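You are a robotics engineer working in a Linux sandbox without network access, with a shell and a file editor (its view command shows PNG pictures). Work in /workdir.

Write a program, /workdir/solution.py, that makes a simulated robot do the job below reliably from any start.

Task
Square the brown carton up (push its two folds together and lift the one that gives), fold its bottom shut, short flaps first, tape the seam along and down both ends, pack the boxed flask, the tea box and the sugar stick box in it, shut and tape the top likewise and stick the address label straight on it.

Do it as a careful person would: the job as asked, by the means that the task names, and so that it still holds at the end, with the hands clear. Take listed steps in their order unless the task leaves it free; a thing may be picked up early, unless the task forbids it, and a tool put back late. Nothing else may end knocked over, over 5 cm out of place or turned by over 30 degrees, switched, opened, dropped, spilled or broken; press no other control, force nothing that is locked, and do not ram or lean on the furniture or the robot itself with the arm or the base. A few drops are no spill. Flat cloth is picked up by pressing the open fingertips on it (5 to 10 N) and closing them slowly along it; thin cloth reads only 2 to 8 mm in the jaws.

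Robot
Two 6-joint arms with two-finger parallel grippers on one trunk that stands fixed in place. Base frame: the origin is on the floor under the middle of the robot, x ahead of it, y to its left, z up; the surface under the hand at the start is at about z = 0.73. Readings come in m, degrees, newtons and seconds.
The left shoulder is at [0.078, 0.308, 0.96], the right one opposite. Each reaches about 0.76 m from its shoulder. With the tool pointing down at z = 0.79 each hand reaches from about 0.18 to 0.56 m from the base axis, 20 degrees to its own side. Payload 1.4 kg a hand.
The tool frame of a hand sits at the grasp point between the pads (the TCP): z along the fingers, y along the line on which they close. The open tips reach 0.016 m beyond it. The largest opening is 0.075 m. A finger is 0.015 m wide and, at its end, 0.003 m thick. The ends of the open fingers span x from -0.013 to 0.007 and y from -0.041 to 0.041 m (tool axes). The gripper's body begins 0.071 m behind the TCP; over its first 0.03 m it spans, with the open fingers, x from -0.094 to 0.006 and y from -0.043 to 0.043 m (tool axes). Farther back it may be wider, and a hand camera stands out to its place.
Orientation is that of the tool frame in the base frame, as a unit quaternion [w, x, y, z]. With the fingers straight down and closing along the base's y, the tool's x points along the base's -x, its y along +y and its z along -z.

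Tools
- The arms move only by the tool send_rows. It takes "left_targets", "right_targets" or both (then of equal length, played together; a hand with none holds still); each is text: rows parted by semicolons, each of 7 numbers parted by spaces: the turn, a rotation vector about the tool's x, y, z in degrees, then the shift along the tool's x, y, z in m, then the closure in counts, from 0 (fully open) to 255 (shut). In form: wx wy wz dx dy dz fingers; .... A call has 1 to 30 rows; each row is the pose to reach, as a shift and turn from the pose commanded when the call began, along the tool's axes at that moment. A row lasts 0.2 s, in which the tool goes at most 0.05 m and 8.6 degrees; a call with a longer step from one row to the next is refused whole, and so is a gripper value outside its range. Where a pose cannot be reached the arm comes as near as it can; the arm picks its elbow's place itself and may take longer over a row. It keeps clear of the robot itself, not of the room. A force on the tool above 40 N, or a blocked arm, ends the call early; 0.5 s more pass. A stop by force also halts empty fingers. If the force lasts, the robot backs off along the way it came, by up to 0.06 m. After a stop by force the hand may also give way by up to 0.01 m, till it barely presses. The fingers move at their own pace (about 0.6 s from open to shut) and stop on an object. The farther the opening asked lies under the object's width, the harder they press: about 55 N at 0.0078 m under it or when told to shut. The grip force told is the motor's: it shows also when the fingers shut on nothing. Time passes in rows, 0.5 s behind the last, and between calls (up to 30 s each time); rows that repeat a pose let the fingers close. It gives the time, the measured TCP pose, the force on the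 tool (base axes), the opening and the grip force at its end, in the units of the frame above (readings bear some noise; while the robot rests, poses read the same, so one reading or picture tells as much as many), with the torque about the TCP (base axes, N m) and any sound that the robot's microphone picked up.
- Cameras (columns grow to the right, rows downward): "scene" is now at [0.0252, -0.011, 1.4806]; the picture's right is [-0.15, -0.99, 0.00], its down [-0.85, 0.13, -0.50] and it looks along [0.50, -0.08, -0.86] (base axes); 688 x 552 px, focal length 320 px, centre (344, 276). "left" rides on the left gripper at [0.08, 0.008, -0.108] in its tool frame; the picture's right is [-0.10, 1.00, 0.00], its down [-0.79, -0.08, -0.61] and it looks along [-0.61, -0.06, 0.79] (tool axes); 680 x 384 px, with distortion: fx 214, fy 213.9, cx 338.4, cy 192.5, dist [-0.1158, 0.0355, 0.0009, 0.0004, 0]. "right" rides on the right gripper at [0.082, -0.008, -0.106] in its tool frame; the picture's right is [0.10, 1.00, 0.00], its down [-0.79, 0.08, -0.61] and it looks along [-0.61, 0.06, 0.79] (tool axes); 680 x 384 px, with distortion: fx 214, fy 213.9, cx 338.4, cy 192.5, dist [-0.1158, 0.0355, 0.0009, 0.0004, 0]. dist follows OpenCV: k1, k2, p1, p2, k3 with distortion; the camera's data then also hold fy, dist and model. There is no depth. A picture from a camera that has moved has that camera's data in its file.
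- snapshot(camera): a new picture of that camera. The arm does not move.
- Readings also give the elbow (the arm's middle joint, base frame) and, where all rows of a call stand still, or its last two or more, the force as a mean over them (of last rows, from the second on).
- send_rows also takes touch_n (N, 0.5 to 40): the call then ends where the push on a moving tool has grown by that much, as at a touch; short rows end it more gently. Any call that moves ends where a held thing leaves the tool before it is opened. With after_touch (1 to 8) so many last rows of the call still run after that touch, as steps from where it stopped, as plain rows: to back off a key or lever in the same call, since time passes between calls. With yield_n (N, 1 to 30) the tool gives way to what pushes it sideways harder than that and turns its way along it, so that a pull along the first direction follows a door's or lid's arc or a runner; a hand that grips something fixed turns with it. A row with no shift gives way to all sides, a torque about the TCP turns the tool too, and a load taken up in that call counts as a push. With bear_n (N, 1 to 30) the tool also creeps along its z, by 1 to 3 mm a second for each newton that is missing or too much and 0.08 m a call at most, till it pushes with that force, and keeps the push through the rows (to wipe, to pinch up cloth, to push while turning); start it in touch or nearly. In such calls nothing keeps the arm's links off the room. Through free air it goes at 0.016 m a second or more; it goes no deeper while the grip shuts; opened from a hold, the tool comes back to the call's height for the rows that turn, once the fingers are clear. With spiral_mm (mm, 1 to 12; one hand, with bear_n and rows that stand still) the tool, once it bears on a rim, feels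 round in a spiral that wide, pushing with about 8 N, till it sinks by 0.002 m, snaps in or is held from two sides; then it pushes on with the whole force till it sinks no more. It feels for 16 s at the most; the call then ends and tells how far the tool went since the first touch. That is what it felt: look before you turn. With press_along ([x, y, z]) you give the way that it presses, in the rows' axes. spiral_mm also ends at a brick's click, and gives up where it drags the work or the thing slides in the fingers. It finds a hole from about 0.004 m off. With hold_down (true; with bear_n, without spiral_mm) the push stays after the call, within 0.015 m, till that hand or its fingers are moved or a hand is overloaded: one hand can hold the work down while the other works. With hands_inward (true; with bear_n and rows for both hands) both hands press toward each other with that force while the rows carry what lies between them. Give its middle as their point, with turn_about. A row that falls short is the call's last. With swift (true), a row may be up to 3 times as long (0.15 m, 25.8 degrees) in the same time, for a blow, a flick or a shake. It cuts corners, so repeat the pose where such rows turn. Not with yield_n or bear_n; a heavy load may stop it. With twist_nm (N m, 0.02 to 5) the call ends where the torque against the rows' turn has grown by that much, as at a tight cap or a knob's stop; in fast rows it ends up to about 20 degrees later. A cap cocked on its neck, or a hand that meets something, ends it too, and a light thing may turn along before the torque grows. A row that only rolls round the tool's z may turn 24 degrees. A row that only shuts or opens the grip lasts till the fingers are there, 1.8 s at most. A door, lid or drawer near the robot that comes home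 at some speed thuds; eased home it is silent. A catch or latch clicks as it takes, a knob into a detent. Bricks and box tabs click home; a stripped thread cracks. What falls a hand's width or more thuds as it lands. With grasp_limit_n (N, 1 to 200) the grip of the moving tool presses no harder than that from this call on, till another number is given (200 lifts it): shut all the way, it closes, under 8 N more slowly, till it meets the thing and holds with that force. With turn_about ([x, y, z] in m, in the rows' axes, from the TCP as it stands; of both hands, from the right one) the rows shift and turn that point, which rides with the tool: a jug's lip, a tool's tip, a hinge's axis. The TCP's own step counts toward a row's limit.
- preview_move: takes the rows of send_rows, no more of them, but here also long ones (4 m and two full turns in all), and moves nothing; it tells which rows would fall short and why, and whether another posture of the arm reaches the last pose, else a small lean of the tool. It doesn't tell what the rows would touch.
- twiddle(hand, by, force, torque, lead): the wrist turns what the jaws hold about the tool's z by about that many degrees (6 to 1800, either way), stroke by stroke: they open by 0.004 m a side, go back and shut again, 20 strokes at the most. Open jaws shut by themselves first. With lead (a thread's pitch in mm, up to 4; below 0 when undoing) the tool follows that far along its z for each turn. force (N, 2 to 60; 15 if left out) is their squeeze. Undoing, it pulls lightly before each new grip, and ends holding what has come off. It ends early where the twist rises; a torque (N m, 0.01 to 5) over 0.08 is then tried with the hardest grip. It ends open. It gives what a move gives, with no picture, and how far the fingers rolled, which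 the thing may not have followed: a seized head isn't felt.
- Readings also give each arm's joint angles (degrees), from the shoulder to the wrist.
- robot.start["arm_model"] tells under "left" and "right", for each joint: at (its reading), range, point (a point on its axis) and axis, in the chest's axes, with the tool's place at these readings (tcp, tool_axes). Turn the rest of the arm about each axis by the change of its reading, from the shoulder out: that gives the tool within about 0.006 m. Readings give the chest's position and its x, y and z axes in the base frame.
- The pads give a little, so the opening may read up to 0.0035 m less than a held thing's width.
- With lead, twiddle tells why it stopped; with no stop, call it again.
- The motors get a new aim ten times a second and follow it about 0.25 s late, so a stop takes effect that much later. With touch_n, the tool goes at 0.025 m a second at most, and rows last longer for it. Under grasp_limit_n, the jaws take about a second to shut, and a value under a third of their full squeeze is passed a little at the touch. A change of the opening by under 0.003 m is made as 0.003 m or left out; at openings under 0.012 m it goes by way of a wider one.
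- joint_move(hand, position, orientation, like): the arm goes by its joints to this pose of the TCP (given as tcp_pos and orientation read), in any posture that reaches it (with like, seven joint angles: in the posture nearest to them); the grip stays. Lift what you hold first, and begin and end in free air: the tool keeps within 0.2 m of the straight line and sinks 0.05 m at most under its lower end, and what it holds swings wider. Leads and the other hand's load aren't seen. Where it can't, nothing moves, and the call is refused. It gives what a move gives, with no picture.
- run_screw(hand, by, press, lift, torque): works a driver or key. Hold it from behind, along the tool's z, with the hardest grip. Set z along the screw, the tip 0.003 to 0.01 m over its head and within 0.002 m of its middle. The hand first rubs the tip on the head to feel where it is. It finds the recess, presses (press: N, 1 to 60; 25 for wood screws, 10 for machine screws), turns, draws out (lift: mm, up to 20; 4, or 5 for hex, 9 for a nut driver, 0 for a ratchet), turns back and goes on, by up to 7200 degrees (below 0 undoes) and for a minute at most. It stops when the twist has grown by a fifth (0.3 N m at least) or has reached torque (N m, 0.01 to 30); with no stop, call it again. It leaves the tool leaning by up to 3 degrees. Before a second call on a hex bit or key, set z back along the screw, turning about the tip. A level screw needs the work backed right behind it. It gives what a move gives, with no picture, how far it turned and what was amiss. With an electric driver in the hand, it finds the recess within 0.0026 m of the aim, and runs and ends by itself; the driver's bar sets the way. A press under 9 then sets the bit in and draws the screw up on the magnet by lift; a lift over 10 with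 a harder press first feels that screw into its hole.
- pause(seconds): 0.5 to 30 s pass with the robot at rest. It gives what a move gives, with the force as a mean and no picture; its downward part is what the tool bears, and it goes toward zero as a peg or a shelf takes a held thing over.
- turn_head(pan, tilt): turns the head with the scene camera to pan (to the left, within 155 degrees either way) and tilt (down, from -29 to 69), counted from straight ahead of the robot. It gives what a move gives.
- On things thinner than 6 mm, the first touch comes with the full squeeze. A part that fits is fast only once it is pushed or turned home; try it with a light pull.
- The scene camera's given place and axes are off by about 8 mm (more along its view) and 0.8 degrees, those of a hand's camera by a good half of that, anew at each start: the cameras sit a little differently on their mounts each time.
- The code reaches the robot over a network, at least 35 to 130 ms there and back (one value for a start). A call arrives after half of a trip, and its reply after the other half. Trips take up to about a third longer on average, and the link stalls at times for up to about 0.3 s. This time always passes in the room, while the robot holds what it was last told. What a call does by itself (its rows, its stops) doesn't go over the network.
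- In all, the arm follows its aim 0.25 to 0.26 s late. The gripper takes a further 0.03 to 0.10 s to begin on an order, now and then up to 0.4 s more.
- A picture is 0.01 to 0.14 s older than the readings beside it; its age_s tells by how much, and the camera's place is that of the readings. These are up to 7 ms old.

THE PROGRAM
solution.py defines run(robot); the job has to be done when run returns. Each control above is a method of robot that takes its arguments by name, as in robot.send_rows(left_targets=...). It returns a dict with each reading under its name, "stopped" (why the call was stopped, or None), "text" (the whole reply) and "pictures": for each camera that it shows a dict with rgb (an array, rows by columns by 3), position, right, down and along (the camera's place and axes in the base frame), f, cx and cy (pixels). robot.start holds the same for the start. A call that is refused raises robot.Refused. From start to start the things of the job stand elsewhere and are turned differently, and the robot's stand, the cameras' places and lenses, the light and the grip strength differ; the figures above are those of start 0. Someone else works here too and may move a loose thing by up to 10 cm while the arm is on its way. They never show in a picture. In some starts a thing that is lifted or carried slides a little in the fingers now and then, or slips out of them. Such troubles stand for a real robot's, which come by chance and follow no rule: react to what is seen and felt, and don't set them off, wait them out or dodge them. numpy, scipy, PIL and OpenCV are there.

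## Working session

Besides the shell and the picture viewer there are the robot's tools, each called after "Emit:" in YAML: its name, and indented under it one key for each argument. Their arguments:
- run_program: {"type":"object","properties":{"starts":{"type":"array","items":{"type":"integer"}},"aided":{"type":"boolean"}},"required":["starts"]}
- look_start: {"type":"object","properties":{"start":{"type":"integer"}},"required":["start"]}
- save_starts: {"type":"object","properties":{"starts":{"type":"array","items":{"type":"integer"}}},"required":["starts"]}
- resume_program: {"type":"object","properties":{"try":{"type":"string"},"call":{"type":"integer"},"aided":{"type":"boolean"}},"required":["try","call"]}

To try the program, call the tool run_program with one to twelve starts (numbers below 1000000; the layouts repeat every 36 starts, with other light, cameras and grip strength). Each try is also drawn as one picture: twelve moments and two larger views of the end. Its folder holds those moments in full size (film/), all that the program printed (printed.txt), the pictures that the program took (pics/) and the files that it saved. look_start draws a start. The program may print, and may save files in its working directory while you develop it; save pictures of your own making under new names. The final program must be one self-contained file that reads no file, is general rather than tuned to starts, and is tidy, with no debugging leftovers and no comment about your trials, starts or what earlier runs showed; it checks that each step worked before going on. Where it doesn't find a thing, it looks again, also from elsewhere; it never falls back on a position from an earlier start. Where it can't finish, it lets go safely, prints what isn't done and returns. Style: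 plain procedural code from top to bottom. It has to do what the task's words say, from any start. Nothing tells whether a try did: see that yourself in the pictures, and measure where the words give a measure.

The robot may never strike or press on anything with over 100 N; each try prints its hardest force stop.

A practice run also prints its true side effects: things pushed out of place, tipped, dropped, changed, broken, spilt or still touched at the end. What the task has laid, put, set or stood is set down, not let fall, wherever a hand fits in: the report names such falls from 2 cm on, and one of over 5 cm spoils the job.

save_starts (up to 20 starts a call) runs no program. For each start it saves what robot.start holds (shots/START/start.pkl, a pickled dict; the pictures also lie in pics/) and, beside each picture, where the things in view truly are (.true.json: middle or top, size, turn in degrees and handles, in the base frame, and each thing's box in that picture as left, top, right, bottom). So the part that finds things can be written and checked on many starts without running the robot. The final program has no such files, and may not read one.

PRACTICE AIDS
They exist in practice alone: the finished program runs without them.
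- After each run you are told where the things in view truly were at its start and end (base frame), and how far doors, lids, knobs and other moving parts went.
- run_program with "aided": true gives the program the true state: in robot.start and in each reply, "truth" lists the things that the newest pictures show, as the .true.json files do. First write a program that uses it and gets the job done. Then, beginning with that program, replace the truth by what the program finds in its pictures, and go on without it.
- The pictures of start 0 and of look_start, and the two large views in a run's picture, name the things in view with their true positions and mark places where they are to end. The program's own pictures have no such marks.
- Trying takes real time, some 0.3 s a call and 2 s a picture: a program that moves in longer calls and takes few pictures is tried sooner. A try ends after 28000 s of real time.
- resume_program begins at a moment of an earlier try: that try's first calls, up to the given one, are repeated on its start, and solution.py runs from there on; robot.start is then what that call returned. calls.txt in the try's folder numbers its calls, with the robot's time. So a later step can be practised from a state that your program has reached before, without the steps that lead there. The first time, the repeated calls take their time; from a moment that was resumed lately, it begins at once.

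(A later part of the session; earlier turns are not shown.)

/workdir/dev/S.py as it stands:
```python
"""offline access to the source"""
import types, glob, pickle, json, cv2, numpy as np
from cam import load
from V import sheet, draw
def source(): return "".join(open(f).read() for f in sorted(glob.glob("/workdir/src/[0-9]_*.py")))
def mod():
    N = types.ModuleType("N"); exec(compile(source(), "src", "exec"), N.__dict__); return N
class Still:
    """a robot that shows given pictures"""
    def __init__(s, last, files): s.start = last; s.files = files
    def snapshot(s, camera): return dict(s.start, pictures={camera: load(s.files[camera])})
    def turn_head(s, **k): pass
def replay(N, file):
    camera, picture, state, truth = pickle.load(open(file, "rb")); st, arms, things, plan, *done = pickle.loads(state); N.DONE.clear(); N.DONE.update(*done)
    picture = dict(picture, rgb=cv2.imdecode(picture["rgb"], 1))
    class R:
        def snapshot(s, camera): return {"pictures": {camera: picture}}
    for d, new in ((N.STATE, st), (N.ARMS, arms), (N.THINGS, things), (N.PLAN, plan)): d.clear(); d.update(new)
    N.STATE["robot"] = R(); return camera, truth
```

```bash
cd /workdir; cat src/5_*.py
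```

```text
# ---------------------------------------------------------------- folding the flaps

# A `box` is the middle of the standing carton's rim and its yaw. Places on it are counted along the seam toward the hand's
# own end, across it toward the far wall, and up from the rim.
LAST = 72


def at_box(hand, box, place, toe, lean, spin=0, width=0.0, spot=(0.003, 0, 0.016), push=(0, 0, 0), twist=0.0):
    """The hand's `spot` at a place on the box; the tool points down, toed toward the middle and leant toward the far wall."""
    centre, yaw = box
    axes = np.column_stack([SIDE[hand] * heading(yaw + 90), heading(yaw), Z])
    R = turn(Z, yaw) @ turn(Y, -lean) @ turn(X, -SIDE[hand] * toe) @ tool(spin, 90)
    point = centre + axes @ place
    return way(point - R @ spot, R, width, axes @ push, point, -twist * heading(yaw + 90))


def on_short_flap(hand, box, up, width, pull=0.0):
    return at_box(hand, box, (0.1218, -0.01, up), 0, 35, 0, width, push=(pull, 0, 0))


def behind_short_flap(hand, box, angle, radius, push=0.0, off=0.004):
    """The inner finger on the outside of a short flap that is folded by `angle`."""
    place = (0.1218 + off * cos(angle) - radius * sin(angle), -0.01, radius * cos(angle) + off * sin(angle) - 0.0045)
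    return at_box(hand, box, place, 0, 35, 0, WIDE, (0.003, -SIDE[hand] * 0.0395, 0.016), (-push * cos(angle), 0, -push * sin(angle)))


def on_long_flap(box, side, angle, width=0.0, down=4.0, twist=0.45, out=0.0, rise=0.0):
    """The left hand pinching the end of the far (1) or near (-1) long flap, which is folded by `angle`."""
    place = (0.09 + out, side * (0.085 - 0.062 * sin(angle) + 0.002 * cos(angle)), 0.062 * cos(angle) + 0.002 * sin(angle) + rise)
    return at_box("left", box, place, 68 if side > 0 else 62, side * angle, -90, width, push=(0, 0, -down), twist=side * twist)


def edge_on(box, place, toe, lean, down=0.0, back=0.0):
    """The right hand with the long edge of its shut fingers underneath, along the seam."""
    return at_box("right", box, place, toe, lean, -90, spot=(-0.013, 0, 0.016), push=(0, -back, -down))


def on_far_flap(box, up, down=0.0):
    return edge_on(box, (0.01, 0.022, up), 32, np.interp(up, (0.02, 0.1), (0, 12)), down, 0.2 * down)


def across(box, up, down=0.0, along=-0.02):
    """The right hand's long edge across the seam."""
    R, seam = tool(box[1], 46), box[0] + (0.004 + up) * Z + along * heading(box[1] + 90)
    return way(seam + 0.035 * heading(box[1]) - R @ [-0.013, 0, 0.016], R, 0.0, -down * Z, seam)


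def astride(box, up, down=0.0, out=0.0, brace=0.0):
    """The left hand with a fingertip on each long flap."""
    return at_box("left", box, (0.095 + out, 0, up), 45, 0, -90, 0.044, (0.007, 0, 0.016), (-brace, 0, -down))


def pinching_ease(box, things):
    return min(ease(hand, [on_short_flap(hand, box, 0.125, 0.06), on_short_flap(hand, box, 0.055, 0, 3)], things) for hand in HANDS)


def folding_ease(box, things):
    short = [[on_short_flap(hand, box, 0.125, 0.06), behind_short_flap(hand, box, 0, 0.11, 0, 0.02), behind_short_flap(hand, box, 115, 0.054, 7)] for hand in HANDS]
    left = [on_long_flap(box, 1, 0, 0.06, 0, 0, 0.06, 0.03), on_long_flap(box, 1, LAST), on_long_flap(box, -1, LAST)]
    right = [edge_on(box, (-0.058, -0.02, 0.12), 38, 15), edge_on(box, (-0.058, -0.036, -0.016), 38, 3, 5), on_far_flap(box, 0.006, 8)]
    return min(ease("left", short[0] + left, things), ease("right", short[1] + right, things))


def bend(flaps, angle):
    """Notes how far flaps, by their numbers, have been folded at the most."""
    STATE["bent"][flaps] = np.maximum(STATE["bent"][flaps], angle)


def square_by_short_flaps(box, goal):
    """Pulls the carton square between both hands and sets it in place."""
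    def pinch(box, *stage):
        return lambda hand: on_short_flap(hand, box, *stage)

    for hand in HANDS:
        travel(hand, pinch(box, 0.125, 0.06)(hand))
    confirm_carton()
    both(pinch(box, 0.11, 0.06), pinch(box, 0.055, 0.06), speed=0.08)
    both(pinch(box, 0.055, 0), grasp_limit_n=15)
    check(all(opening(hand) > 0.0015 for hand in HANDS), "a short flap isn't in the jaws")
    both(*[pinch(blend(box, goal, part), 0.057, 0, 3) for part in (0.25, 0.5, 0.75, 1)], speed=0.07, spin=25)
    note_carton(STATE["form"], goal)
    both(pinch(goal, 0.057, 0), pinch(goal, 0.057, 0.04), pinch(goal, 0.057, 0.04), pinch(goal, 0.105, 0.04), speed=0.08)


def fold_short_flaps():
    """Folds the short flaps past level, so that they stay mostly down."""
    form, box = STATE["form"], find_carton()

    def fold(*stage):
        return lambda hand: behind_short_flap(hand, box, *stage)

    if not STATE["bent"].any():
        square_by_short_flaps(box, on_rim(form, PLAN["shut " + form]))
        box = on_rim(form, PLAN["shut " + form])
    else:
        for hand in HANDS:
            travel(hand, fold(0, 0.115, 0, 0.02)(hand))
    both(fold(0, 0.115, 0, 0.02), fold(0, 0.072, 0, 0.02), speed=0.1)
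    bend([0, 2], 90)
    both(*[fold(angle, 0.068, 3) for angle in (0, 15, 30)], fold(45, 0.068, 3.5), fold(60, 0.063, 4), fold(75, 0.056, 5), fold(90, 0.052, 5), speed=0.06)
    both(fold(125 if form == "bottom up" else 115, 0.054, 7), speed=0.05)
    check(all(lag(hand)[2] < 0.025 for hand in HANDS), "a short flap doesn't go down")
    bend([0, 2], 118)
    both(fold(90, 0.052, 2), fold(60, 0.06), fold(18, 0.13), speed=0.08)
    note_carton(form, box, sprung_back())


def roll_long_flap(box, side, angles, out=0.0):
    move("left", *[on_long_flap(box, side, angle, 0, 2 if side < 0 and angle < 50 else 4, out=out) for angle in angles], speed=0.05, spin=20)
    bend([2 + side], angles[-1] - skew("left"))
    check(skew("left") < 15, "a long flap doesn't go down")


def fold_long_flaps():
    """Rolls the far flap over the short ones while the right hand holds these down, then the near one. The left hand keeps hold of that."""
    form, box, (_, near, _, far) = STATE["form"], find_carton(), sprung_back()
    travel("left", on_long_flap(box, 1, far, 0.06, 0, 0, 0.06, 0.03))
    travel("right", edge_on(box, (-0.058, -0.02, 0.12), 38, 15) if near < 15 else edge_on(box, (0.01, -0.02, 0.12), 34, 12))
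    confirm_carton()
    if near < 15:
        move("right", edge_on(box, (-0.05, -0.03, 0.08), 42, 6), edge_on(box, (-0.05, -0.036, 0.06), 46, 3), speed=0.08, grasp_limit_n=200)
        trim("right")
        move("right", edge_on(box, (-0.066, -0.036, 0.045), 48, 3), edge_on(box, (-0.066, -0.036, 0.01), 40, 3, 3),
             edge_on(box, (-0.058, -0.036, -0.016), 38, 3, 5), speed=0.05)
        check(lag("right")[2] < 0.015, "the short flaps don't go down")
    move("left", on_long_flap(box, 1, far, 0.06, 0, 0, 0.05, 0.01), on_long_flap(box, 1, far, 0.06, 0, 0), speed=0.06)
    move("left", on_long_flap(box, 1, far, 0, 0, 0), grasp_limit_n=50)
    check(opening("left") > 0.0012, "the far flap isn't in the jaws")
    roll_long_flap(box, 1, np.linspace(far, 52, 5)[1:])
    untrim("right")
    if near < 15:
        move("right", edge_on(box, (-0.04, -0.036, 0.06), 38, 6), edge_on(box, (0.01, -0.02, 0.11), 34, 12), speed=0.08)
    roll_long_flap(box, 1, (55, 64, LAST))
    move("right", on_far_flap(box, 0.1), on_far_flap(box, 0.04), speed=0.1)
    follow({"right": [on_far_flap(box, 0.022), on_far_flap(box, 0.016, 7)],
            "left": [on_long_flap(box, 1, LAST), on_long_flap(box, 1, LAST, 0, 1, 0.1)]}, speed=0.05)
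    move("left", *[on_long_flap(box, 1, LAST, 0.014, 0, 0, out) for out in (0, 0, 0.06)], speed=0.08)
    move("right", on_far_flap(box, 0.006, 8), speed=0.05)
    bend([3], 90)
    box = find_carton((90, near, 90, 86))
    move("left", on_long_flap(box, 1, 0, 0.06, 0, 0, 0.06, 0.02), on_long_flap(box, -1, near, 0.06, 0, 0, 0.06, 0.01),
         on_long_flap(box, -1, near, 0.06, 0, 0, -0.005), speed=0.1)
    move("left", on_long_flap(box, -1, near, 0, 0, 0, -0.005), grasp_limit_n=50)
    check(opening("left") > 0.0012, "the near flap isn't in the jaws")
    roll_long_flap(box, -1, np.linspace(near, LAST, 7)[1:], -0.005)
    move("right", on_far_flap(box, 0.03, 2), edge_on(box, (0.1, 0, 0.13), 20, 25), speed=0.08)
    note_carton(form, box, (90, LAST, 90, 84))
    return box


def hold_shut(box):
    """Turns the carton by its near flap to where it is taped, and changes the left hand's hold to one on top of both flaps."""
    form = STATE["form"]
    goal = on_rim(form, PLAN["tape " + form])
    held = blend(box, goal, 1.07 if form == "upright" else 1)
    move("left", *[on_long_flap(blend(box, held, part), -1, LAST + 5, 0, 2) for part in np.linspace(0.1, 1, 10)], speed=0.06, spin=20)
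    note_carton(form, goal, (90, LAST, 90, 84))
    box = find_carton()
    travel("right", across(box, 0.09))
    move("right", across(box, 0.03), speed=0.08, grasp_limit_n=200)
    trim("right")
    follow({"right": [across(box, 0.02), across(box, 0.016, 8)],
            "left": [on_long_flap(held, -1, LAST), on_long_flap(held, -1, LAST, 0, 1, 0.1)]}, speed=0.06)
    move("left", *[on_long_flap(held, -1, LAST, 0.014, 0, 0, 0, 0.005)] * 2, on_long_flap(held, -1, LAST, 0.014, 0, 0, 0.065, 0.025), speed=0.08)
    move("right", across(box, 0, 13), speed=0.06)
    box = find_carton((90, 75, 90, 90))
    move("left", astride(box, 0.05, 0, 0.06), astride(box, 0.04), astride(box, 0.012), speed=0.1)
    follow({"left": [astride(box, 0.004), astride(box, 0.004, 15)], "right": [across(box, 0, 13), across(box, 0)]}, speed=0.05)
    bend([1], 90)
    untrim("right")
    move("right", across(box, 0.06), speed=0.1)
    rest("right")
    check(lag("left")[2] < 0.01, "the long flaps don't lie flat")
    return find_carton(SHUT)


# ---------------------------------------------------------------- taping

ROLLER = np.array([0.1415, -0.0505, 0.029])
WALL = 0.1355


def rolling(box, along, up, tilt, ahead=0.0, down=0.0, aside=0.0):
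    """The gun upright with its roller over the seam, nose down but for `tilt`, pushing ahead along the seam and down."""
    centre, yaw = box
    forward_way = heading(yaw + 90)
    nose = -cos(tilt) * Z - sin(tilt) * forward_way
    axes = np.column_stack([nose, np.cross(-heading(yaw), nose), -heading(yaw)])
    roller = centre + along * forward_way + aside * heading(yaw) + (0.004 + up) * Z
    return holding(FOR_TAPING, roller - axes @ ROLLER, axes, push=ahead * forward_way - down * Z, at=ROLLER)


def roller_on(box):
    """Where the roller is along the seam, beside it and over the shut flaps."""
    _, spot, grip = FOR_TAPING
    across, along, up = (point_of("right", (ROLLER - spot) @ grip) - box[0]) @ turn(Z, box[1])
    return along, across, up - 0.004


def steadying(box, up, down=0.0):
    """The left hand on the taped far flap, clear of the gun."""
    R, tip = tool(box[1] - 125, 55), box[0] + turn(Z, box[1]) @ [0.03, -0.015, 0.004 + up]
    return way(tip - R @ [-0.013, 0, 0.016], R, 0.0, -down * Z, tip)


def beside(box):
    return at_box("left", box, (0.1, 0.15, 0.06), 45, 0, -90)


def taping_ease(box, things):
    gun = [rolling(box, *stage) for stage in ((-0.17, -0.04, 0), (-WALL, -0.06, 0, 6), (0.02, 0.012, 20, 1, 6), (WALL, -0.06, 45, -6),
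                                              (WALL, -0.06, 25, -6), (0.14, 0.01, 45), (0.16, 0.04, 15))]
    left = [on_long_flap(box, -1, LAST + 5), astride(box, 0.05, 0, 0.06), astride(box, 0.004, 16), beside(box), steadying(box, 0.05), steadying(box, 0, 15)]
    between = min(arms_apart(steadying(box, 0, 15), rolling(box, *stage)) for stage in ((0.1, 0.012, 42, 1, 6), (0.14, 0.01, 45, 1, 5)))
    return min(ease("right", gun, things, cover(FOR_TAPING)), ease("right", [across(box, 0.09), across(box, 0, 13)], things),
               ease("left", left, things), (between - 0.02) / 0.03)


def roll(box, *stages, speed=0.05):
    """Takes the roller through stages and steers it back toward the seam. Tells whether tape was heard to unwind."""
    move("right", *[rolling(box, *stage, aside=STATE["aside"]) for stage in stages], speed=speed)
    STATE["aside"] = np.clip(STATE["aside"] - 0.6 * roller_on(box)[1], -0.015, 0.015)
    return "rip" in str(STATE["last"].get("heard"))


def start_strip(box):
    """Takes the gun and rolls it up the first end wall, while the left hand keeps the flaps shut. Returns where the roller met that wall."""
    for _ in range(4):
        try:
            pick_up("right", FOR_TAPING, THINGS["gun"][1])
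            travel("right", rolling(box, -0.17, -0.04, 0))
            move("right", rolling(box, -0.155, -0.06, 0), speed=0.06)
            trim("right")
            STATE["aside"] = 0.0
            move("left", astride(box, 0.004, 16, 0, 2))
            heard = [roll(box, (-WALL, -0.06, 0), (-WALL, -0.06, 0, 6), speed=0.04)]
            wall = roller_on(box)[0]
            heard.append(roll(box, (wall, -0.025, 2, 6, -1.5), speed=0.04))
            if any(heard) or STATE["sealed"]:
                return wall
            roll(box, (-WALL, -0.04, 0), (-0.17, -0.04, 0))
            raise Trouble("the tape doesn't take hold")
        except Trouble as trouble:
            print("starting the strip:", trouble)
            move("left", astride(box, 0.004, 15))
            let_go("right")
            rest("right")
            ready_gun()
    raise Trouble("the strip can't be started")


def mount_edge(box, wall):
    """Pushes the roller up the first wall till it slips over the edge, and sets it on the flaps."""
    for up in np.arange(-0.005, 0.04, 0.005):
        roll(box, (wall, up, 5, 5, -1.5), speed=0.04)
        if roller_on(box)[0] > wall + 0.014:
            break
    along, _, up = roller_on(box)
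    along = max(along - 0.004, wall + 0.024)
    roll(box, (along, up, 8, 1, 1), (along, 0.012, 8, 0.5, 7), speed=0.06)
    return along


def run_strip(box, wall):
    """Rolls the strip on along the seam and down the other end wall, and cuts it."""
    along = mount_edge(box, wall)
    while along > wall - 0.01 and roller_on(box)[0] > wall + 0.02:
        along -= 0.006
        roll(box, (along, 0.012, 8, 0, 6))
    if roller_on(box)[2] < -0.005:
        roll(box, (wall, -0.025, 5), (wall, -0.025, 5, 5))
        mount_edge(box, wall)
    roll(box, (-0.06, 0.012, 8, 1, 6))
    roll(box, (-0.02, 0.012, 10, 1, 7))
    check(roller_on(box)[2] > -0.012, "the roller isn't on the seam")
    move("left", astride(box, 0.004), astride(box, 0.04, 0, 0.02), beside(box), speed=0.1)
    for along, tilt in ((0.02, 20), (0.06, 32), (0.1, 42)):
        STATE["sealed"] |= roll(box, (along, 0.012, tilt, 1, 6), speed=0.06)
    move("left", steadying(box, 0.05), steadying(box, 0.01), speed=0.1)
    move("left", steadying(box, 0, 15), speed=0.08)
    while along < 0.17 and roller_on(box)[2] > -0.005:
        along += 0.01
        roll(box, (along, 0.01, 45, 1, 5))
    if roller_on(box)[2] <= -0.005:
        roll(box, (0.138, -0.025, 45), (WALL, -0.025, 45, -6))
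        roll(box, (WALL, -0.008, 45, -6), speed=0.04)
        roll(box, (WALL, -0.06, 45, -6, 1), speed=0.04)
        roll(box, (WALL, -0.06, 25, -6), speed=0.04)
        roll(box, (0.145, -0.055, 27), (0.16, -0.03, 25), speed=0.06)
    roll(box, (0.16, 0.04, 15), speed=0.06)
    untrim("right")
    move("left", steadying(box, 0), steadying(box, 0.04), beside(box), speed=0.1)


def bare_length(view, box, path):
    """How much of a path over the carton, given along the seam and up from the rim at every 2 mm, shows bare card."""
    points = box[0] + np.array([along * heading(box[1] + 90) + up * Z for along, up in path])
    warmth = (view["colour"][..., :2] @ BROWN) / np.dot(BROWN, BROWN)
    seam, *sides = [map_coordinates(warmth, project(view, points + aside * heading(box[1])).T[::-1], order=1) for aside in (0, -0.045, 0.045)]
    return 0.002 * ((np.min([seam, *sides], axis=0) > 0.7) & (seam < np.mean(sides, axis=0) + 0.2)).sum()


def before_first_wall(box):
    return way(box[0] + turn(Z, box[1]) @ [-0.1, -0.2, 0.03], tool(box[1] + 15, 50), WIDE)


def missing_tape():
    """How much of the seam and of the end walls' upper part is seen without tape."""
    box, down = find_carton(SHUT), np.arange(0, -0.04, -0.002)
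    missing = bare_length(look(), box, [(along, 0.004) for along in np.arange(-0.135, 0.1235, 0.002)] + [(0.1235, up) for up in down])
    travel("right", before_first_wall(box))
    missing += bare_length(look("right"), box, [(-0.1235, up) for up in down])
    rest("right")
    return missing


def ready_gun():
    """Lays the gun so that it can be taken with the hand's camera toward its nose."""
    survey("gun")
    for _ in range(3):
        if grasp_ease("right", FOR_TAPING, THINGS["gun"], obstacles("gun")) < 0.3 or apart(THINGS["gun"], PLAN["gun"]) > 0.08:
            shift_gun(PLAN["gun"])
            rest("right")
            survey("gun")


def hold_sealed():
    """Sets the left hand on flaps that a strip with gaps already holds."""
    form = STATE["form"]
    box = slide_to(PLAN["tape " + form])
    travel("left", astride(box, 0.04))
    move("left", astride(box, 0.004), astride(box, 0.004, 15), speed=0.06)
    return find_carton(SHUT)


def shut_and_tape(end):
    prepare("gun")
    ready_gun()
    if STATE["bent"].max() < 100:
        fold_short_flaps()
    box = hold_sealed() if STATE["sealed"] else hold_shut(fold_long_flaps())
    run_strip(box, start_strip(box))
    put_down("right", PLAN["gun"])
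    rest(*HANDS)
    STATE["strips"] += 1
    missing = missing_tape()
    check(missing < 0.009 * STATE["strips"], "the tape has a gap")
    DONE.add(end + " taped")
    if end == "bottom":
        STATE.update(bent=np.zeros(4), sealed=False, strips=0)


def return_gun():
    survey("gun")
    shift_gun(STATE["gun place"])
    rest("right")
    survey("gun")
    check(apart(THINGS["gun"], STATE["gun place"]) < 0.03, "the gun isn't back in its place")
    DONE.add("gun back")
```

```bash
cd /workdir; cat src/6_*.py src/7_*.py src/8_*.py src/9_*.py
```

```text
# ---------------------------------------------------------------- packing

# The boxes lie side by side along the seam. For each: where it is grasped, its middle along the carton, where it comes
# down and where it ends across the carton, and the tilt that keeps the hand off the wall.
LANES = {"flask": (0.015, 0.02, 0.035, 0.054, 22), "tea": (0.035, 0.003, -0.015, 0.005, 14), "sugar": (0.01, 0.05, -0.05, -0.054, -20)}


def packing_grasp(name):
    return box_grasp(name, 55, LANES[name][0])


def packing_yaw(name, things):
    """How well the left hand can take a box for packing, and the box's yaw counted from the end that suits."""
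    centre, yaw, _ = things[name]
    others = [thing for other, thing in things.items() if other != name]
    return max((grasp_ease("left", packing_grasp(name), (centre, turned), others), turned) for turned in (wrap(yaw), wrap(yaw + 180)))


def in_carton(grasp, size, place, along, across, rise, tilt, width=0.0, borne=1.0):
    """A box whose middle is over this place in the carton, and its lowest edge `rise` over the floor."""
    axes = turn(Z, place[1] - 90) @ turn(X, tilt)
    low = size[1] / 2 * sin(abs(tilt)) + size[2] / 2 * cos(tilt)
    middle = on_table(*place[0][:2]) + turn(Z, place[1]) @ [across, -along, 0.0075 + low + rise]
    return holding(grasp, middle - axes[:, 2] * size[2] / 2, axes, width, borne)


def packing_ease(place, things):
    ways = []
    for name, (ahead, along, _, across, tilt) in LANES.items():
        size = BOXES[name][0]
        grasp = (name, np.array([ahead, 0, size[2]]), tool(0, 55))
        ways += [in_carton(grasp, size, place, along, 0, 0.21, 0), in_carton(grasp, size, place, along, across, 0, tilt)]
    return ease("left", ways, things)


def pack(name):
    prepare(name)
    if name in DONE:
        return
    grasp, (_, along, first, last, tilt) = packing_grasp(name), LANES[name]
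    pick_up("left", grasp, packing_yaw(name, THINGS)[1])
    place, size = find_carton(), ARMS["left"]["source"][2]

    def at(*stage):
        return in_carton(grasp, size, place, along, *stage)

    travel("left", at(0, 0.225, 0))
    confirm_carton()
    move("left", at(0, 0.2, 0), speed=0.06)
    trim("left")
    try:
        move("left", at(0, 0.13, 0), at(first / 2, 0.09, tilt / 2), at(first, 0.06, tilt), speed=0.08)
        move("left", at(first, 0.008, tilt), at(last, 0.005, tilt), speed=0.05)
        last -= 0.003 * np.sign(tilt)
        move("left", at(last, -0.004, tilt, 0, 0), speed=0.04)
        check(lag("left")[2] < 0.032, "the %s doesn't get down into the carton" % name)
        width = opening("left") + 0.007
        ARMS["left"]["held"] = []
        DONE.add(name)
        move("left", *[at(last, 0, tilt, width, 0)] * 3, at(last - 0.04 * sin(tilt), 0.04, tilt, width, 0), speed=0.05)
    finally:
        width = 0.0 if ARMS["left"]["held"] else 0.04
        move("left", at(0, 0.1, 0, width, 0), at(0, 0.22, 0, width, 0), speed=0.12)
    rest("left")


# ---------------------------------------------------------------- the label

def pinching(tip, yaw, pitch, width=0.0):
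    R = tool(yaw, pitch, 90)
    return way(tip - R @ [-0.003, 0, 0.016], R, width)


def at_feeder(label, inward, up=0.0, width=0.0):
    """The left hand's fingertips this far in from the label's free end."""
    centre, yaw = label[:2]
    return pinching(centre + (inward - 0.083) * heading(yaw) + (0.075 + up) * Z, yaw, 23, width)


def on_lid(box, along, up):
    """A point over the middle line of the far long flap."""
    return box[0] + turn(Z, box[1]) @ [0.043, along, 0.004 + up]


def laying(box, along, up, pitch, width=0.0):
    return pinching(on_lid(box, along, up), box[1] - 90, pitch, width)


def dabbing(box, along, up, down=0.0, width=0.0):
    R = tool(box[1], 58)
    return way(on_lid(box, along, up) - R @ [-0.013, 0, 0.016], R, width, -down * Z, on_lid(box, along, up))


def labelling_ease(place, things):
    box, feeder = on_rim("upright", place), THINGS["feeder"]
    pulls = [at_feeder(feeder, 0.015, 0, 0.04), at_feeder(feeder, -0.04, 0, 0.04), at_feeder(feeder, -0.095, 0.08)]
    return min(ease("left", pulls, [carton_at("upright", place, SHUT)]), ease("left", [laying(box, 0.03, 0.065, 12), laying(box, 0.041, 0.006, 26)], things),
               ease("right", [dabbing(box, -0.13, 0.06), dabbing(box, 0.05, 0, 6), dragging(place, 0.109, 0.05)], things))


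def find_label(view, guess, z):
    """The middle and the yaw of a label that lies at the height z, and how well it is seen."""
    paper = np.where(distance(view, NEUTRAL) < 0.12, np.clip(4 * view["colour"][..., 2], -1, 1), -1)
    evidence = without_print(np.where(view["hidden"], np.nan, paper), 15)
    x, match = locate(view, lambda x: posed([block((0, 0, z), (0.114, 0.076, 0))], *x), evidence, [(*guess[0][:2], guess[1])], (0.015, 0.015, 10))
    return (on_table(*x[:2]), x[2]), match


def take_label():
    centre, yaw, _ = THINGS["feeder"]
    (centre, yaw), match = find_label(look(), (centre - 0.026 * heading(yaw), yaw), 0.075)
    check(match > 0.5, "the label isn't seen on the feeder")
    feeder = (centre + 0.026 * heading(yaw), yaw)
    travel("left", at_feeder(feeder, -0.04, 0, 0.04))
    move("left", at_feeder(feeder, -0.02, 0, 0.04), speed=0.08)
    trim("left")
    move("left", at_feeder(feeder, 0.015, 0, 0.04), speed=0.05)
    move("left", at_feeder(feeder, 0.015), grasp_limit_n=20)
    move("left", *[at_feeder(feeder, *stage) for stage in ((-0.005, 0.005), (-0.035, 0.015), (-0.065, 0.04), (-0.095, 0.08))], speed=0.05)
    ARMS["left"]["held"] = [np.array([[0, 0.015, 0.05, 0.04], [0, 0.03, 0.1, 0.04]])]


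def stick_label():
    prepare("feeder")
    box = slide_to(PLAN["label"])
    take_label()
    travel("left", laying(box, 0.03, 0.1, 12))
    travel("right", dabbing(box, -0.13, 0.06))
    move("left", laying(box, 0.03, 0.065, 12), speed=0.06)
    trim("left")
    move("left", *[laying(box, *stage) for stage in ((0.03, 0.047, 12), (0.036, 0.03, 14), (0.04, 0.015, 20), (0.041, 0.006, 26))], speed=0.04)
    move("right", dabbing(box, -0.03, 0.04), dabbing(box, -0.03, 0.01), speed=0.1)
    move("right", dabbing(box, -0.03, 0, 6), speed=0.05)
    ARMS["left"]["held"] = []
    move("left", *[laying(box, 0.041, 0.012, 28, 0.014)] * 2, laying(box, 0.08, 0.014, 28, 0.014), speed=0.04)
    move("left", laying(box, 0.16, 0.06, 28, 0.014), speed=0.1)
    move("right", dabbing(box, -0.03, 0.015), speed=0.06)
    for along in (0, 0.03, -0.025):
        move("right", *[dabbing(box, along, up, down, 0.05) for up, down in ((0.015, 0), (0, 0), (0, 7), (0, 0), (0.015, 0))], speed=0.06)
    move("right", dabbing(box, -0.025, 0.07, 0, 0.05), speed=0.1)
    rest(*HANDS)
    box = find_carton(SHUT)
    label, match = find_label(look(), (on_lid(box, 0, 0), box[1] - 90), 0.109)
    check(match > 0.5 and abs(wrap(label[1] - box[1] - 90, 180)) < 10, "the label isn't seen straight on the carton")
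    DONE.add("label")


# ---------------------------------------------------------------- where the work is done

def clear(thing, things, overhang):
    """How well a footprint keeps off the things and on the table, on the scale of `ease`."""
    corners = posed([block(0, thing[2])], *thing[0][:2], thing[1])[0]
    near, left = STATE["edges"]
    return min(corners[:, 0].min() - near + overhang, left - corners[:, 1].max() + overhang, *[gap(thing, other) for other in things]) / 0.02


def choose(stage, x, y, yaw, turns, *ratings, span=0.12):
    """Plans a stage at the place near a nominal one whose worst rating is best. A place chosen before is preferred."""
    steps = np.arange(-span, span + 0.001, 0.02)
    options = [(np.hypot(dx, dy) / 0.4 + abs(more) / 100, (on_table(x + dx, y + dy), yaw + more)) for dx in steps for dy in steps for more in turns]
    if stage in PLAN:
        options.append((np.hypot(*(PLAN[stage][0][:2] - (x, y))) / 0.4 - 0.3, PLAN[stage]))
    score = -np.inf
    for cost, place in sorted(options, key=lambda option: option[0]):
        value = 0.8
        for rating in ratings:
            if value - cost > score:
                value = min(value, rating(place))
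        if value - cost > score:
            PLAN[stage], score = place, value - cost
            STATE.setdefault("scores", {})[stage] = value
    return PLAN[stage]


def squaring_zone(flat):
    return flat[0] + 0.055 * heading(flat[1] + 90), flat[1], (0.273, SPAN + 0.11, 0.18)


def make_plan():
    """Chooses the places, given the things that stay where they are. Returns the footprints that the boxes have to keep off."""
    fixed, zones = obstacles(*BOXES, "flat", "carton", "gun"), []
    choose("gun", 0.42, -0.5, 65, (0, -10, 10, -20), lambda place: clear((*place, (0.2, 0.1, 0.06)), fixed, 0.015),
           lambda place: grasp_ease("right", FOR_TAPING, place, fixed), lambda place: gun_grasp(STATE["gun place"], place, fixed)[0])
    near = fixed + [(*PLAN["gun"], (0.307, 0.125, 0.058))]

    def stands(place, overhang=0.07):
        return clear(carton_at("upright", place), fixed, overhang)

    for form in ("upright",) if "bottom taped" in DONE else ("upright", "bottom up"):
        shut = choose("shut " + form, 0.455, -0.15, 5, (0, -7, 7), stands, lambda place: folding_ease(on_rim(form, place), near))
        tape = choose("tape " + form, 0.46, -0.13, 60, (0, -5, 7, 14), stands, lambda place: stands(blend(shut, place, 0.5)),
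                      lambda place: taping_ease(on_rim(form, place), fixed),
                      lambda place: 1 if form == "upright" else tumbling_ease(place, (place[0], 0), near, 2))
        if form == "bottom up":
            zones += [carton_at(form, blend(shut, tape, part)) for part in (0, 0.5, 1)]
    pack = choose("pack", 0.44, -0.08, 50, (0, -15, 15), lambda place: stands(place, 0.09), lambda place: packing_ease(place, fixed),
                  lambda place: pinching_ease(on_rim("upright", place), near),
                  lambda place: standing_ease("on end", place, (place[0], place[1] - 90), near, 3)[0])
    zones.append(carton_at("upright", THINGS["carton"] if STATE["form"] == "upright" else pack))
    if STATE["form"] not in ("on end", "upright"):
        start = THINGS["carton"] if "bottom taped" in DONE else PLAN["tape bottom up"]
        zones.append(carton_at("on end", choose("on end", 0.43, -0.11, 0, (0, -10, -20), lambda place: clear(carton_at("on end", place), fixed, 0.07),
                                                lambda place: tumbling_ease(start, place, near),
                                                lambda place: standing_ease("on end", place, (pack[0], pack[1] - 90), near)[0])))
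    if "flat" in THINGS:
        flat, around = THINGS["flat"], obstacles(*BOXES, "flat")
        centre, yaw = choose("square", *flat[0][:2], flat[1], [0] + [yaw - flat[1] for yaw in (-15, -5, 5, 15, 25)],
                             lambda place: clear(squaring_zone(place), around, 0.08), lambda place: squaring_ease(place, around),
                             lambda place: standing_ease("lying", tube_of(place), PLAN["shut bottom up"], around)[0], span=0.16)
        zones += [flat, squaring_zone((centre, yaw)), (centre + (SPAN / 2 + 0.07) * heading(yaw + 90), yaw, (0.2, 0.14, 0.1))]
    if "top taped" in DONE:
        centre, yaw, _ = THINGS["carton"]
        choose("label", *centre[:2], yaw, (0,), stands, lambda place: labelling_ease(place, fixed), span=0.16)
    return zones


def parked(name, things, zones):
    """How well a box keeps out of the way and lies ready for packing."""
    others = [thing for other, thing in things.items() if other not in (name, "flat", "carton")]
    room_left = min(clear(things[name], zones + others, 0.025), 1)
    return room_left if room_left < 0 else min(room_left, packing_yaw(name, {**dict(enumerate(others)), name: things[name], "carton": zones_carton(zones)})[0])


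def zones_carton(zones):
    return carton_at("upright", THINGS["carton"] if STATE["form"] == "upright" else PLAN["pack"])


def shifting_grasp(name, goal, things):
    """The best hand, grasp and pair of yaws to take a box from where it lies to a goal."""
    others = [thing for other, thing in things.items() if other != name]
    options = []
    for hand in HANDS:
        for pitch, ahead in ((70, 0), (85, 0), (55, 0), (45, -0.03)):
            grasp = box_grasp(name, pitch, ahead)
            ends = [max((grasp_ease(hand, grasp, (place[0], yaw), others), yaw) for yaw in (wrap(place[1]), wrap(place[1] + 180)))
                    for place in (things[name], goal)]
            options.append((min(ends[0][0], ends[1][0]), hand, grasp, ends[0][1], ends[1][1]))
            if options[-1][0] > 0.6:
                return options[-1]
    return max(options, key=lambda option: option[0])


def parking_moves(zones):
    """A few moves after which all boxes that lie on the table are well parked."""
    names = [name for name in BOXES if name in THINGS]
    near, left = STATE["edges"]
    chance, best, score = np.random.default_rng(0), [], min([parked(name, THINGS, zones) for name in names] + [1])
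    for _ in range(60):
        if score > 0.25 - 0.15 * len(best):
            break
        things, moves, worst = dict(THINGS), [], 1
        for name in chance.permutation(names):
            if parked(name, things, zones) < 0.3 or chance.random() < 0.2:
                spots = [(on_table(*chance.uniform((near + 0.04, 0.05), (0.6, min(left - 0.03, 0.42)))), chance.uniform(-100, 20), things[name][2]) for _ in range(80)]
                goal = max(spots, key=lambda spot: parked(name, {**things, name: spot}, zones) - apart(spot, things[name]))
                rating, *shift = shifting_grasp(name, goal, things)
                things[name], worst = goal, min(worst, rating + 0.3)
                moves.append((goal, *shift))
        value = min(worst, *[parked(name, things, zones) for name in names]) - 0.15 * len(moves)
        if value > score:
            best, score = moves, value
    STATE.setdefault("scores", {})["park"] = score
    return best


def prepare(*needed):
    """Looks at the table, plans the places and moves boxes that are in the way."""
    if "carton" in THINGS:
        find_carton()
    survey(*needed, *[name for name in BOXES if name not in DONE])
    for name in BOXES:
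        if name in THINGS and STATE["form"] == "upright" and gap((THINGS[name][0], 0, (0, 0)), THINGS["carton"]) < 0:
            del THINGS[name]
            DONE.add(name)
    moves = parking_moves(make_plan())
    for goal, hand, grasp, yaw, goal_yaw in moves:
        rest(*[other for other in HANDS if other != hand])
        pick_up(hand, grasp, yaw)
        put_down(hand, (goal[0], goal_yaw))
    if moves:
        rest(*HANDS)
        survey(*[name for name in needed if name not in DONE])


# ---------------------------------------------------------------- the job

STEPS = [("find the things", get_bearings, lambda: "bearings" in DONE),
         ("square the carton", square_carton, lambda: STATE["form"] != "flat" and (STATE["form"] != "lying" or STATE["shear"] > -22)),
         ("stand it bottom up", stand_bottom_up, lambda: STATE["form"] not in ("flat", "lying")),
         ("shut and tape the bottom", lambda: shut_and_tape("bottom"), lambda: "bottom taped" in DONE),
         ("lay it on its end", lay_on_end, lambda: STATE["form"] in ("on end", "upright")),
         ("stand it upright", stand_upright, lambda: STATE["form"] == "upright"),
         ("pack the flask", lambda: pack("flask"), lambda: "flask" in DONE),
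         ("pack the tea", lambda: pack("tea"), lambda: "tea" in DONE),
         ("pack the sugar", lambda: pack("sugar"), lambda: "sugar" in DONE),
         ("shut and tape the top", lambda: shut_and_tape("top"), lambda: "top taped" in DONE),
         ("put the gun back", return_gun, lambda: "gun back" in DONE),
         ("stick the label on", stick_label, lambda: "label" in DONE)]
ATTEMPTS = 6


def begin(robot):
    for record in (STATE, THINGS, PLAN, DONE):
        record.clear()
    STATE.update({"robot": robot, "last": robot.start, "table colour": {}, "mount": {camera: np.zeros(6) for camera in ("scene", *HANDS)},
                  "form": "flat", "folds": OPEN, "bent": np.zeros(4), "sealed": False, "strips": 0})
    THINGS.update(unseen=(on_table(0.6, -0.2), 0, (0.8, 1.4, 0.08)), leaflet=(on_table(0.7, -0.2), 0, (0.2, 0.8, 0.27)))
    for hand in HANDS:
        ARMS[hand] = {"offset": np.zeros(6), "shift": np.zeros(3), "trim": np.zeros(6), "held": [], "aim": read_pose(hand), "adrift": False}
        ARMS[hand].update(way=way(*read_pose(hand), WIDE), home=joints(hand))


def stand_back():
    """Frees both hands and takes them aside."""
    for action in (let_go, rest, let_go, rest):
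        for hand in HANDS:
            try:
                if not at_rest(hand):
                    action(hand)
            except (Trouble, STATE["robot"].Refused) as trouble:
                print("Drawing the %s hand back: %s." % (hand, trouble))


def run(robot):
    begin(robot)
    attempts, upset = {name: 0 for name, _, _ in STEPS}, False
    while True:
        to_do = [(name, step) for name, step, done in STEPS if not done()]
        if not to_do:
            print("The carton is packed, taped and labelled.")
            return
        name, step = to_do[0]
        if attempts[name] == ATTEMPTS:
            print("Not done: %s." % ", ".join(name for name, _ in to_do))
            return
        try:
            if upset and "bearings" in DONE:
                recognise_carton()
            else:
                step()
                attempts[name] += 1
            upset = False
        except (Trouble, robot.Refused) as trouble:
            print("Trying to %s: %s." % (name, trouble))
            attempts[name] += 1
            upset = True
            stand_back()
```

```bash
cd /workdir; cat dev/overlay.py; cat dev/mk.py; cat dev/dry.py; ls runs | tail -5; nproc
```

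```text
# ================================================================ debug overlay
import sys, os, pickle, time, traceback, base64, zlib
DBG = {"calls": 0, "truth": {}, "told": {}, "ang": "", "n": 0}
LOGF = open("log.txt", "w")
os.makedirs("dbg", exist_ok=True)
NAMES = {"boxed flask": "flask", "tea box": "tea", "sugar stick box": "sugar", "red tape gun": "gun", "label feeder": "feeder", "address label": "label",
         "brown carton": "C", "brown carton inside": "in"}


def log(*words):
    LOGF.write(("%d %.0fs " % (DBG["calls"], STATE["last"]["time_s"] if "last" in STATE else 0)) + " ".join(str(w) for w in words).replace(", ", ",") + "\n")
    LOGF.flush()


def mm(v):
    return (np.asarray(v) * 1000).round().astype(int).tolist()


class Spy:
    def __init__(s, robot):
        s.robot, s.start, s.Refused = robot, robot.start, robot.Refused
        s.note(robot.start)

    def note(s, r):
        for t in r.get("truth", []) or []:
            DBG["truth"][NAMES.get(t["name"], t["name"].replace("brown carton ", ""))] = dict(t, call=DBG["calls"])

    def __getattr__(s, name):
        def call(**k):
            DBG["calls"] += 1
            r = getattr(s.robot, name)(**k)
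            s.note(r)
            for key in r:
                if "out of reach" in key:
                    log("SHORT", where(), key[:5], r[key][:110])
            if r.get("heard"):
                DBG["heard"] = DBG.get("heard", "") + " " + str(r["heard"])
            if name == "snapshot":
                DBG["pic"] = r["pictures"][k["camera"]]
                if KEEP:
                    cv2.imwrite("dbg/%03d_%s_%s.jpg" % (DBG["calls"], k["camera"], DBG.get("tag") or where().split(":")[0]), np.asarray(DBG["pic"]["rgb"])[:, :, ::-1], [1, 92])
            return r
        return call


def where():
    f = sys._getframe(1)
    while f.f_code.co_name in ("move", "both", "travel", "rest", "roll", "follow", "call", "look", "logged", "snap", "survey", "find_carton", "find", "check", "accept_carton", "glance", "__getattr__") and f.f_back:
        f = f.f_back
    return "%s:%d" % (f.f_code.co_name, f.f_lineno)


def changes():
    s, T = "", DBG["truth"]
    for n, t in T.items():
        if "now" in t or t["call"] != DBG["calls"] or (n == "C" and "in" in T and T["in"]["call"] == DBG["calls"] and STATE["form"] in RIM):
            continue
        v = np.r_[np.array(t.get("centre", t.get("top"))) * 1000, t.get("yaw", 0), t.get("tilt", 0)]
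        if n == "in" and STATE["form"] not in RIM:
            continue
        if n in DBG["told"] and np.abs(v - DBG["told"][n]).max() > 3.5:
            s += " %s=%s" % (n, v.round().astype(int).tolist())
        if n not in DBG["told"] or np.abs(v - DBG["told"][n]).max() > 3.5:
            DBG["told"][n] = v
    for n, t in sorted(T.items()):
        if "now" in t and n not in ("back wall", "right wall") and t["call"] == DBG["calls"]:
            k = ("k" if "back" in n else n[0]) + n.split()[1][0]
            if abs(t["now"] - DBG["told"].get(k, 0)) > 2.5:
                DBG["told"][k] = t["now"]
                s += " %s=%d" % (k, t["now"])
    return s


def snap(camera="scene", tag=None):
    DBG["tag"] = tag
    STATE["robot"].snapshot(camera=camera)
    DBG["tag"] = None


_follow = follow


def follow(paths, **k):
    at, trouble = where(), None
    if sys._getframe(2).f_code.co_name == "travel":
        at += "T"
    try:
        _follow(paths, **k)
    except Trouble as e:
        trouble = e
    s = at
    for h in HANDS:
        if h in paths or ARMS[h]["way"][3].any():
            s += " |%s%s e%s r%.0f F%s o%.1f" % (h[0].upper(), mm(pose(h)[0]) if h in paths else "", mm(lag(h)), skew(h), np.round(STATE["last"][h + "_wrist_force"]).astype(int).tolist(), 1000 * opening(h))
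    log(s, "|" + changes(), DBG.pop("heard", ""), "STOP %s" % trouble if trouble else "")
    if trouble or at.split(":")[0] in SNAP:
        snap("scene", at.replace(":", "_"))
    if trouble:
        raise trouble


_look = look


def look(camera="scene"):
    state = pickle.dumps(({k: dict(v, pictures=None) if k == "last" else v for k, v in STATE.items() if k != "robot"}, ARMS, THINGS, PLAN, DONE))
    view = _look(camera)
    picture = dict(DBG["pic"], rgb=cv2.imencode(".png", np.asarray(DBG["pic"]["rgb"]))[1])
    pickle.dump((camera, picture, state, {n: t for n, t in DBG["truth"].items() if t["call"] == DBG["calls"]}), open("dbg/look_%03d.pkl" % DBG["calls"], "wb"))
    return view


_find = find


def find(name, view):
    seen = _find(name, view)
    t, s = DBG["truth"].get(name), ""
    if seen:
        s = "%s %.0f" % (mm(THINGS[name][0][:2]), THINGS[name][1])
    if seen and t and t["call"] == DBG["calls"]:
        s += " err %s %.0f" % (mm(THINGS[name][0][:2] - t["centre"][:2]), wrap(THINGS[name][1] - t["yaw"] - 90 * (name in ("feeder", "leaflet")), 180))
    old = DBG.get("f" + name)
    DBG["f" + name] = THINGS.get(name) if seen else None
    if not seen or old is None or apart(old, THINGS[name]) > 0.008 or sys._getframe(1).f_code.co_name == "pick_up":
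        DBG["finds"] = DBG.get("finds", "") + " [%s %.2f %s]" % (name, seen, s)
    if sys._getframe(1).f_code.co_name not in ("survey", "<listcomp>"):
        log("  find", DBG.pop("finds", ""))
    return seen


_survey = survey


def survey(*needed):
    try:
        return _survey(*needed)
    finally:
        log("  survey", DBG.pop("finds", ""), changes())


_accept_carton, _match_carton, _bare_length, _find_label = accept_carton, match_carton, bare_length, find_label


def match_carton(view, form, folds, wide):
    found = _match_carton(view, form, folds, wide)
    if wide:
        DBG["wide"] = DBG.get("wide", "") + " %s:%.2f" % (form, found[0])
    return found


def accept_carton(match, form, x):
    try:
        return _accept_carton(match, form, x)
    finally:
        t, s = DBG["truth"].get("in"), ""
        if t and t["call"] == DBG["calls"] and form in RIM:
            s = "err %s %.0f" % (mm(x[:2] - t["top"][:2]), wrap(x[2] - t["yaw"] - 90, 180))
        log("  carton", where(), form, "%.2f" % match, mm(x[:2]), "%.0f" % x[2], "sh%.0f" % x[3], s, DBG.pop("wide", ""), changes())


def bare_length(*a):
    length = _bare_length(*a)
    log("  BARE", mm(length))
    return length


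def find_label(*a):
    label, match = _find_label(*a)
    t = DBG["truth"].get("label")
    log("  LABEL %.2f" % match, mm(label[0][:2]), "%.0f" % label[1], "true %s %.0f" % (mm(t["centre"]), t["yaw"]) if t else "")
    return label, match


_make_plan = make_plan


def make_plan(*a):
    STATE["scores"], t = {}, time.time()
    zones = _make_plan(*a)
    log("  plan", *["%s=%s%d(%.1f)" % (n, mm(p[0][:2]), p[1], STATE["scores"][n]) for n, p in PLAN.items() if n in STATE["scores"] and DBG.get("p" + n) is not p and not DBG.update({"p" + n: p})], "%.1fs" % (time.time() - t))
    return zones


_calibrate_arm = calibrate_arm


def calibrate_arm(hand, *a):
    try:
        _calibrate_arm(hand, *a)
    finally:
        log("  calib", hand, ARMS[hand]["offset"].round(1).tolist(), mm(ARMS[hand]["shift"]), mm(STATE["mount"][hand]))


_check = check


def check(worked, complaint):
    if not worked:
        log("TROUBLE", where(), complaint)
        snap("scene", "trouble")
    _check(worked, complaint)


class Done(Exception):
    pass


def checkpoint(name, extra=None):
    state = {k: v for k, v in STATE.items() if k not in ("robot", "last")}
    pickle.dump((state, ARMS, THINGS, PLAN, DONE), open("dbg/ck_%d.pkl" % DBG["calls"], "wb"))
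    log("=====", name, "real %.0fs" % (time.time() - T0))


def logged(number, name, step):
    def logged():
        if number > UNTIL:
            raise Done()
        checkpoint("%d %s" % (number, name), number)
        step()
    return logged


ATTEMPTS = TRIES
STEPS = [(name, logged(number, name, step), done) for number, (name, step, done) in enumerate(STEPS)]
_run, _begin, T0 = run, begin, time.time()


def begin(robot):
    _begin(robot)
    if RESUME:
        state, arms, things, plan, done = pickle.loads(zlib.decompress(base64.b64decode(RESUME[1])))
        DBG["calls"] = RESUME[0]
        THINGS.clear()
        STATE.update(state), [ARMS[h].update(arms[h]) for h in HANDS], THINGS.update(things), PLAN.update(plan)
        DONE.update(done)


def run(robot):
    try:
        if "experiment" in globals():
            robot = Spy(robot)
            begin(robot)
            experiment(robot)
        else:
            _run(Spy(robot))
    except Done:
        pass
    except Exception:
        log("Traceback", [(f.name, f.lineno) for f in traceback.extract_tb(sys.exc_info()[2])], repr(sys.exc_info()[1]))
        print(traceback.format_exc()[-100:])
    log("END real %.0fs" % (time.time() - T0))
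#!/usr/bin/env python3
"""mk.py [until=N] [snap=f1,f2] [resume=RUN:CALL] [ex=file] [clean] -> solution.py"""
import sys, glob, base64, zlib, py_compile
a = dict(x.split("=", 1) if "=" in x else (x, 1) for x in sys.argv[1:])
s = "".join(open(f).read() for f in sorted(glob.glob("/workdir/src/[0-9]_*.py")))
if "clean" not in a:
    res = None
    if "resume" in a:
        run, call = a["resume"].split(":")
        res = (int(call), base64.b64encode(zlib.compress(open(f"/workdir/runs/{run}/dbg/ck_{call}.pkl", "rb").read())).decode())
    s += "\nTRIES, UNTIL, SNAP, KEEP, RESUME = %d, %d, %r, True, %r\n" % (int(a.get("tries", 6)), int(a.get("until", 99)), a.get("snap", "").split(","), res)
    s += open("/workdir/dev/overlay.py").read()
    if "ex" in a: s += open("/workdir/dev/" + a["ex"]).read()
open("/workdir/solution.py", "w").write(s); py_compile.compile("/workdir/solution.py", doraise=True)
"""dry run on layouts: python dry.py starts..."""
from S import *
import sys,time,traceback
from multiprocessing import Pool
L=pickle.load(open("layouts.pkl","rb"))
import os; VERB=os.environ.get('V')
def one(s):
    N=mod(); last=pickle.load(open(f'../shots/{s}/start.pkl','rb')); out=[]; worst={}
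    class R:
        Refused=RuntimeError; start=last
        def send_rows(s,**k): return dict(last,stopped=None,text="",heard="rip")
        def turn_head(s,**k): pass
    N.begin(R()); N.THINGS.clear(); N.THINGS.update(L[s][1]); N.STATE["edges"]=L[s][0]; N.STATE["shear"]=0; N.STATE["gun place"]=N.THINGS["gun"]
    N.read_pose=lambda h:N.ARMS[h]["way"][:2]; N.DONE.add("bearings"); N.confirm_carton=N.glance=N.recognise_carton=lambda:None; N.bare_length=lambda *a:0; N.settle=lambda h:None
    N.opening=lambda h:max(N.ARMS[h]["way"][2],.022 if N.ARMS[h]["held"] else .003)
    N.look=lambda c="scene":None; N.find=lambda n,v:True; N.survey=lambda *a:None; N.check=lambda a,b:None
    N.find_label=lambda v,g,z:(g,1)
    def fc(folds=None,loose=4):
        N.note_carton(N.STATE["form"],N.THINGS["carton"],N.STATE["folds"] if folds is None else folds); return N.on_rim(N.STATE["form"],N.THINGS["carton"])
    N.find_carton=fc; po=N.point_of
    def point_of(h,spot):
        w=N.ARMS[h]["way"][3][:3]; return po(h,spot)+(w*.003 if np.linalg.norm(w)>12 else 0)
    ro=N.roller_on
    def roller_on(box):
        a,s,u=ro(box); return a+.03*(a<-.13 and u>-.006),s,u-.03*(a>.125)
    N.roller_on=roller_on
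    N.point_of=point_of; fo=N.follow; moves=[]
    def where():
        f=sys._getframe(2)
        while f.f_code.co_name in("move","both","travel","rest","roll","set_grip"): f=f.f_back
        return "%s:%d"%(f.f_code.co_name,f.f_lineno)
    def follow(paths,**k):
        at=where()
        def note(kind,v,limit):
            if v<limit: key=(at.split(":")[0],kind); worst[key]=min(worst.get(key,(9e9,)),(round(v),at.split(":")[1]))
        for h,path in paths.items():
            for p,Rr,w,wr in path:
                q,m=N.inverse(h,p,Rr)
                if m<-5 and VERB: print(at,h,p.round(2),q.round(),round(m))
                note(h[0]+"reach",min(m,N.spare(h,q+N.wind_up(h,q,wr))),1)
                b=N.body(h,q,N.ARMS[h]["way"][2] if w is None else w,N.ARMS[h]["held"])
                note(h[0]+"trunk",1000*N.room(*b,[]),0); trunk,N.TRUNK=N.TRUNK,[]
                for n in N.THINGS:
                    if n in("carton","flat") or (at.split(":")[0] in("pick_up","put_down") and N.gap(N.THINGS[n],(p,0,(0.01,0.01)))<.03): continue
                    note(h[0]+"hits "+n,1000*N.room(*b,N.obstacles(*[o for o in N.THINGS if o!=n])[:None if n=="leaflet" else 1]),0)
                N.TRUNK=trunk
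        if at.startswith("put_down") and k.get("speed")==.05: moves.append(N.ARMS[list(paths)[0]]["grasp"][0][0]+list(paths)[0][0].upper())
        fo(paths,**k)
    N.follow=follow; t=time.time(); N.rest(*N.HANDS)
    for name,step,_ in N.STEPS[1:]:
        N.STATE["scores"]={}
        try: step()
        except N.Trouble as e: out.append("TROUBLE %s: %s"%(name,e)); break
        if name.startswith("squar"): out.append("plan "+" ".join("%s%d"%(k[:2]+k[5:6],round(10*v)) for k,v in N.STATE["scores"].items() if v<.55)+"".join(" %s(%d %d %d)"%(k[:2],*N.PLAN[k][0][:2]*100,N.PLAN[k][1]) for k in("square","shut bottom up","tape bottom up","on end","pack")))
        if name.startswith("stick"): out.append("lab %.1f"%N.STATE["scores"]["label"])
    return "%d %ds %s "%(s,time.time()-t,"".join(moves))+"; ".join(out)+" "+"; ".join("%s:%s %s %d"%(k[0],v[1],k[1],v[0]) for k,v in worst.items())
if __name__=="__main__":
    for r in Pool(2).imap(one,map(int,sys.argv[1:])): print(r,flush=True)
094_start22
094_start9
095_start22
096_start22
097_start22
2
```

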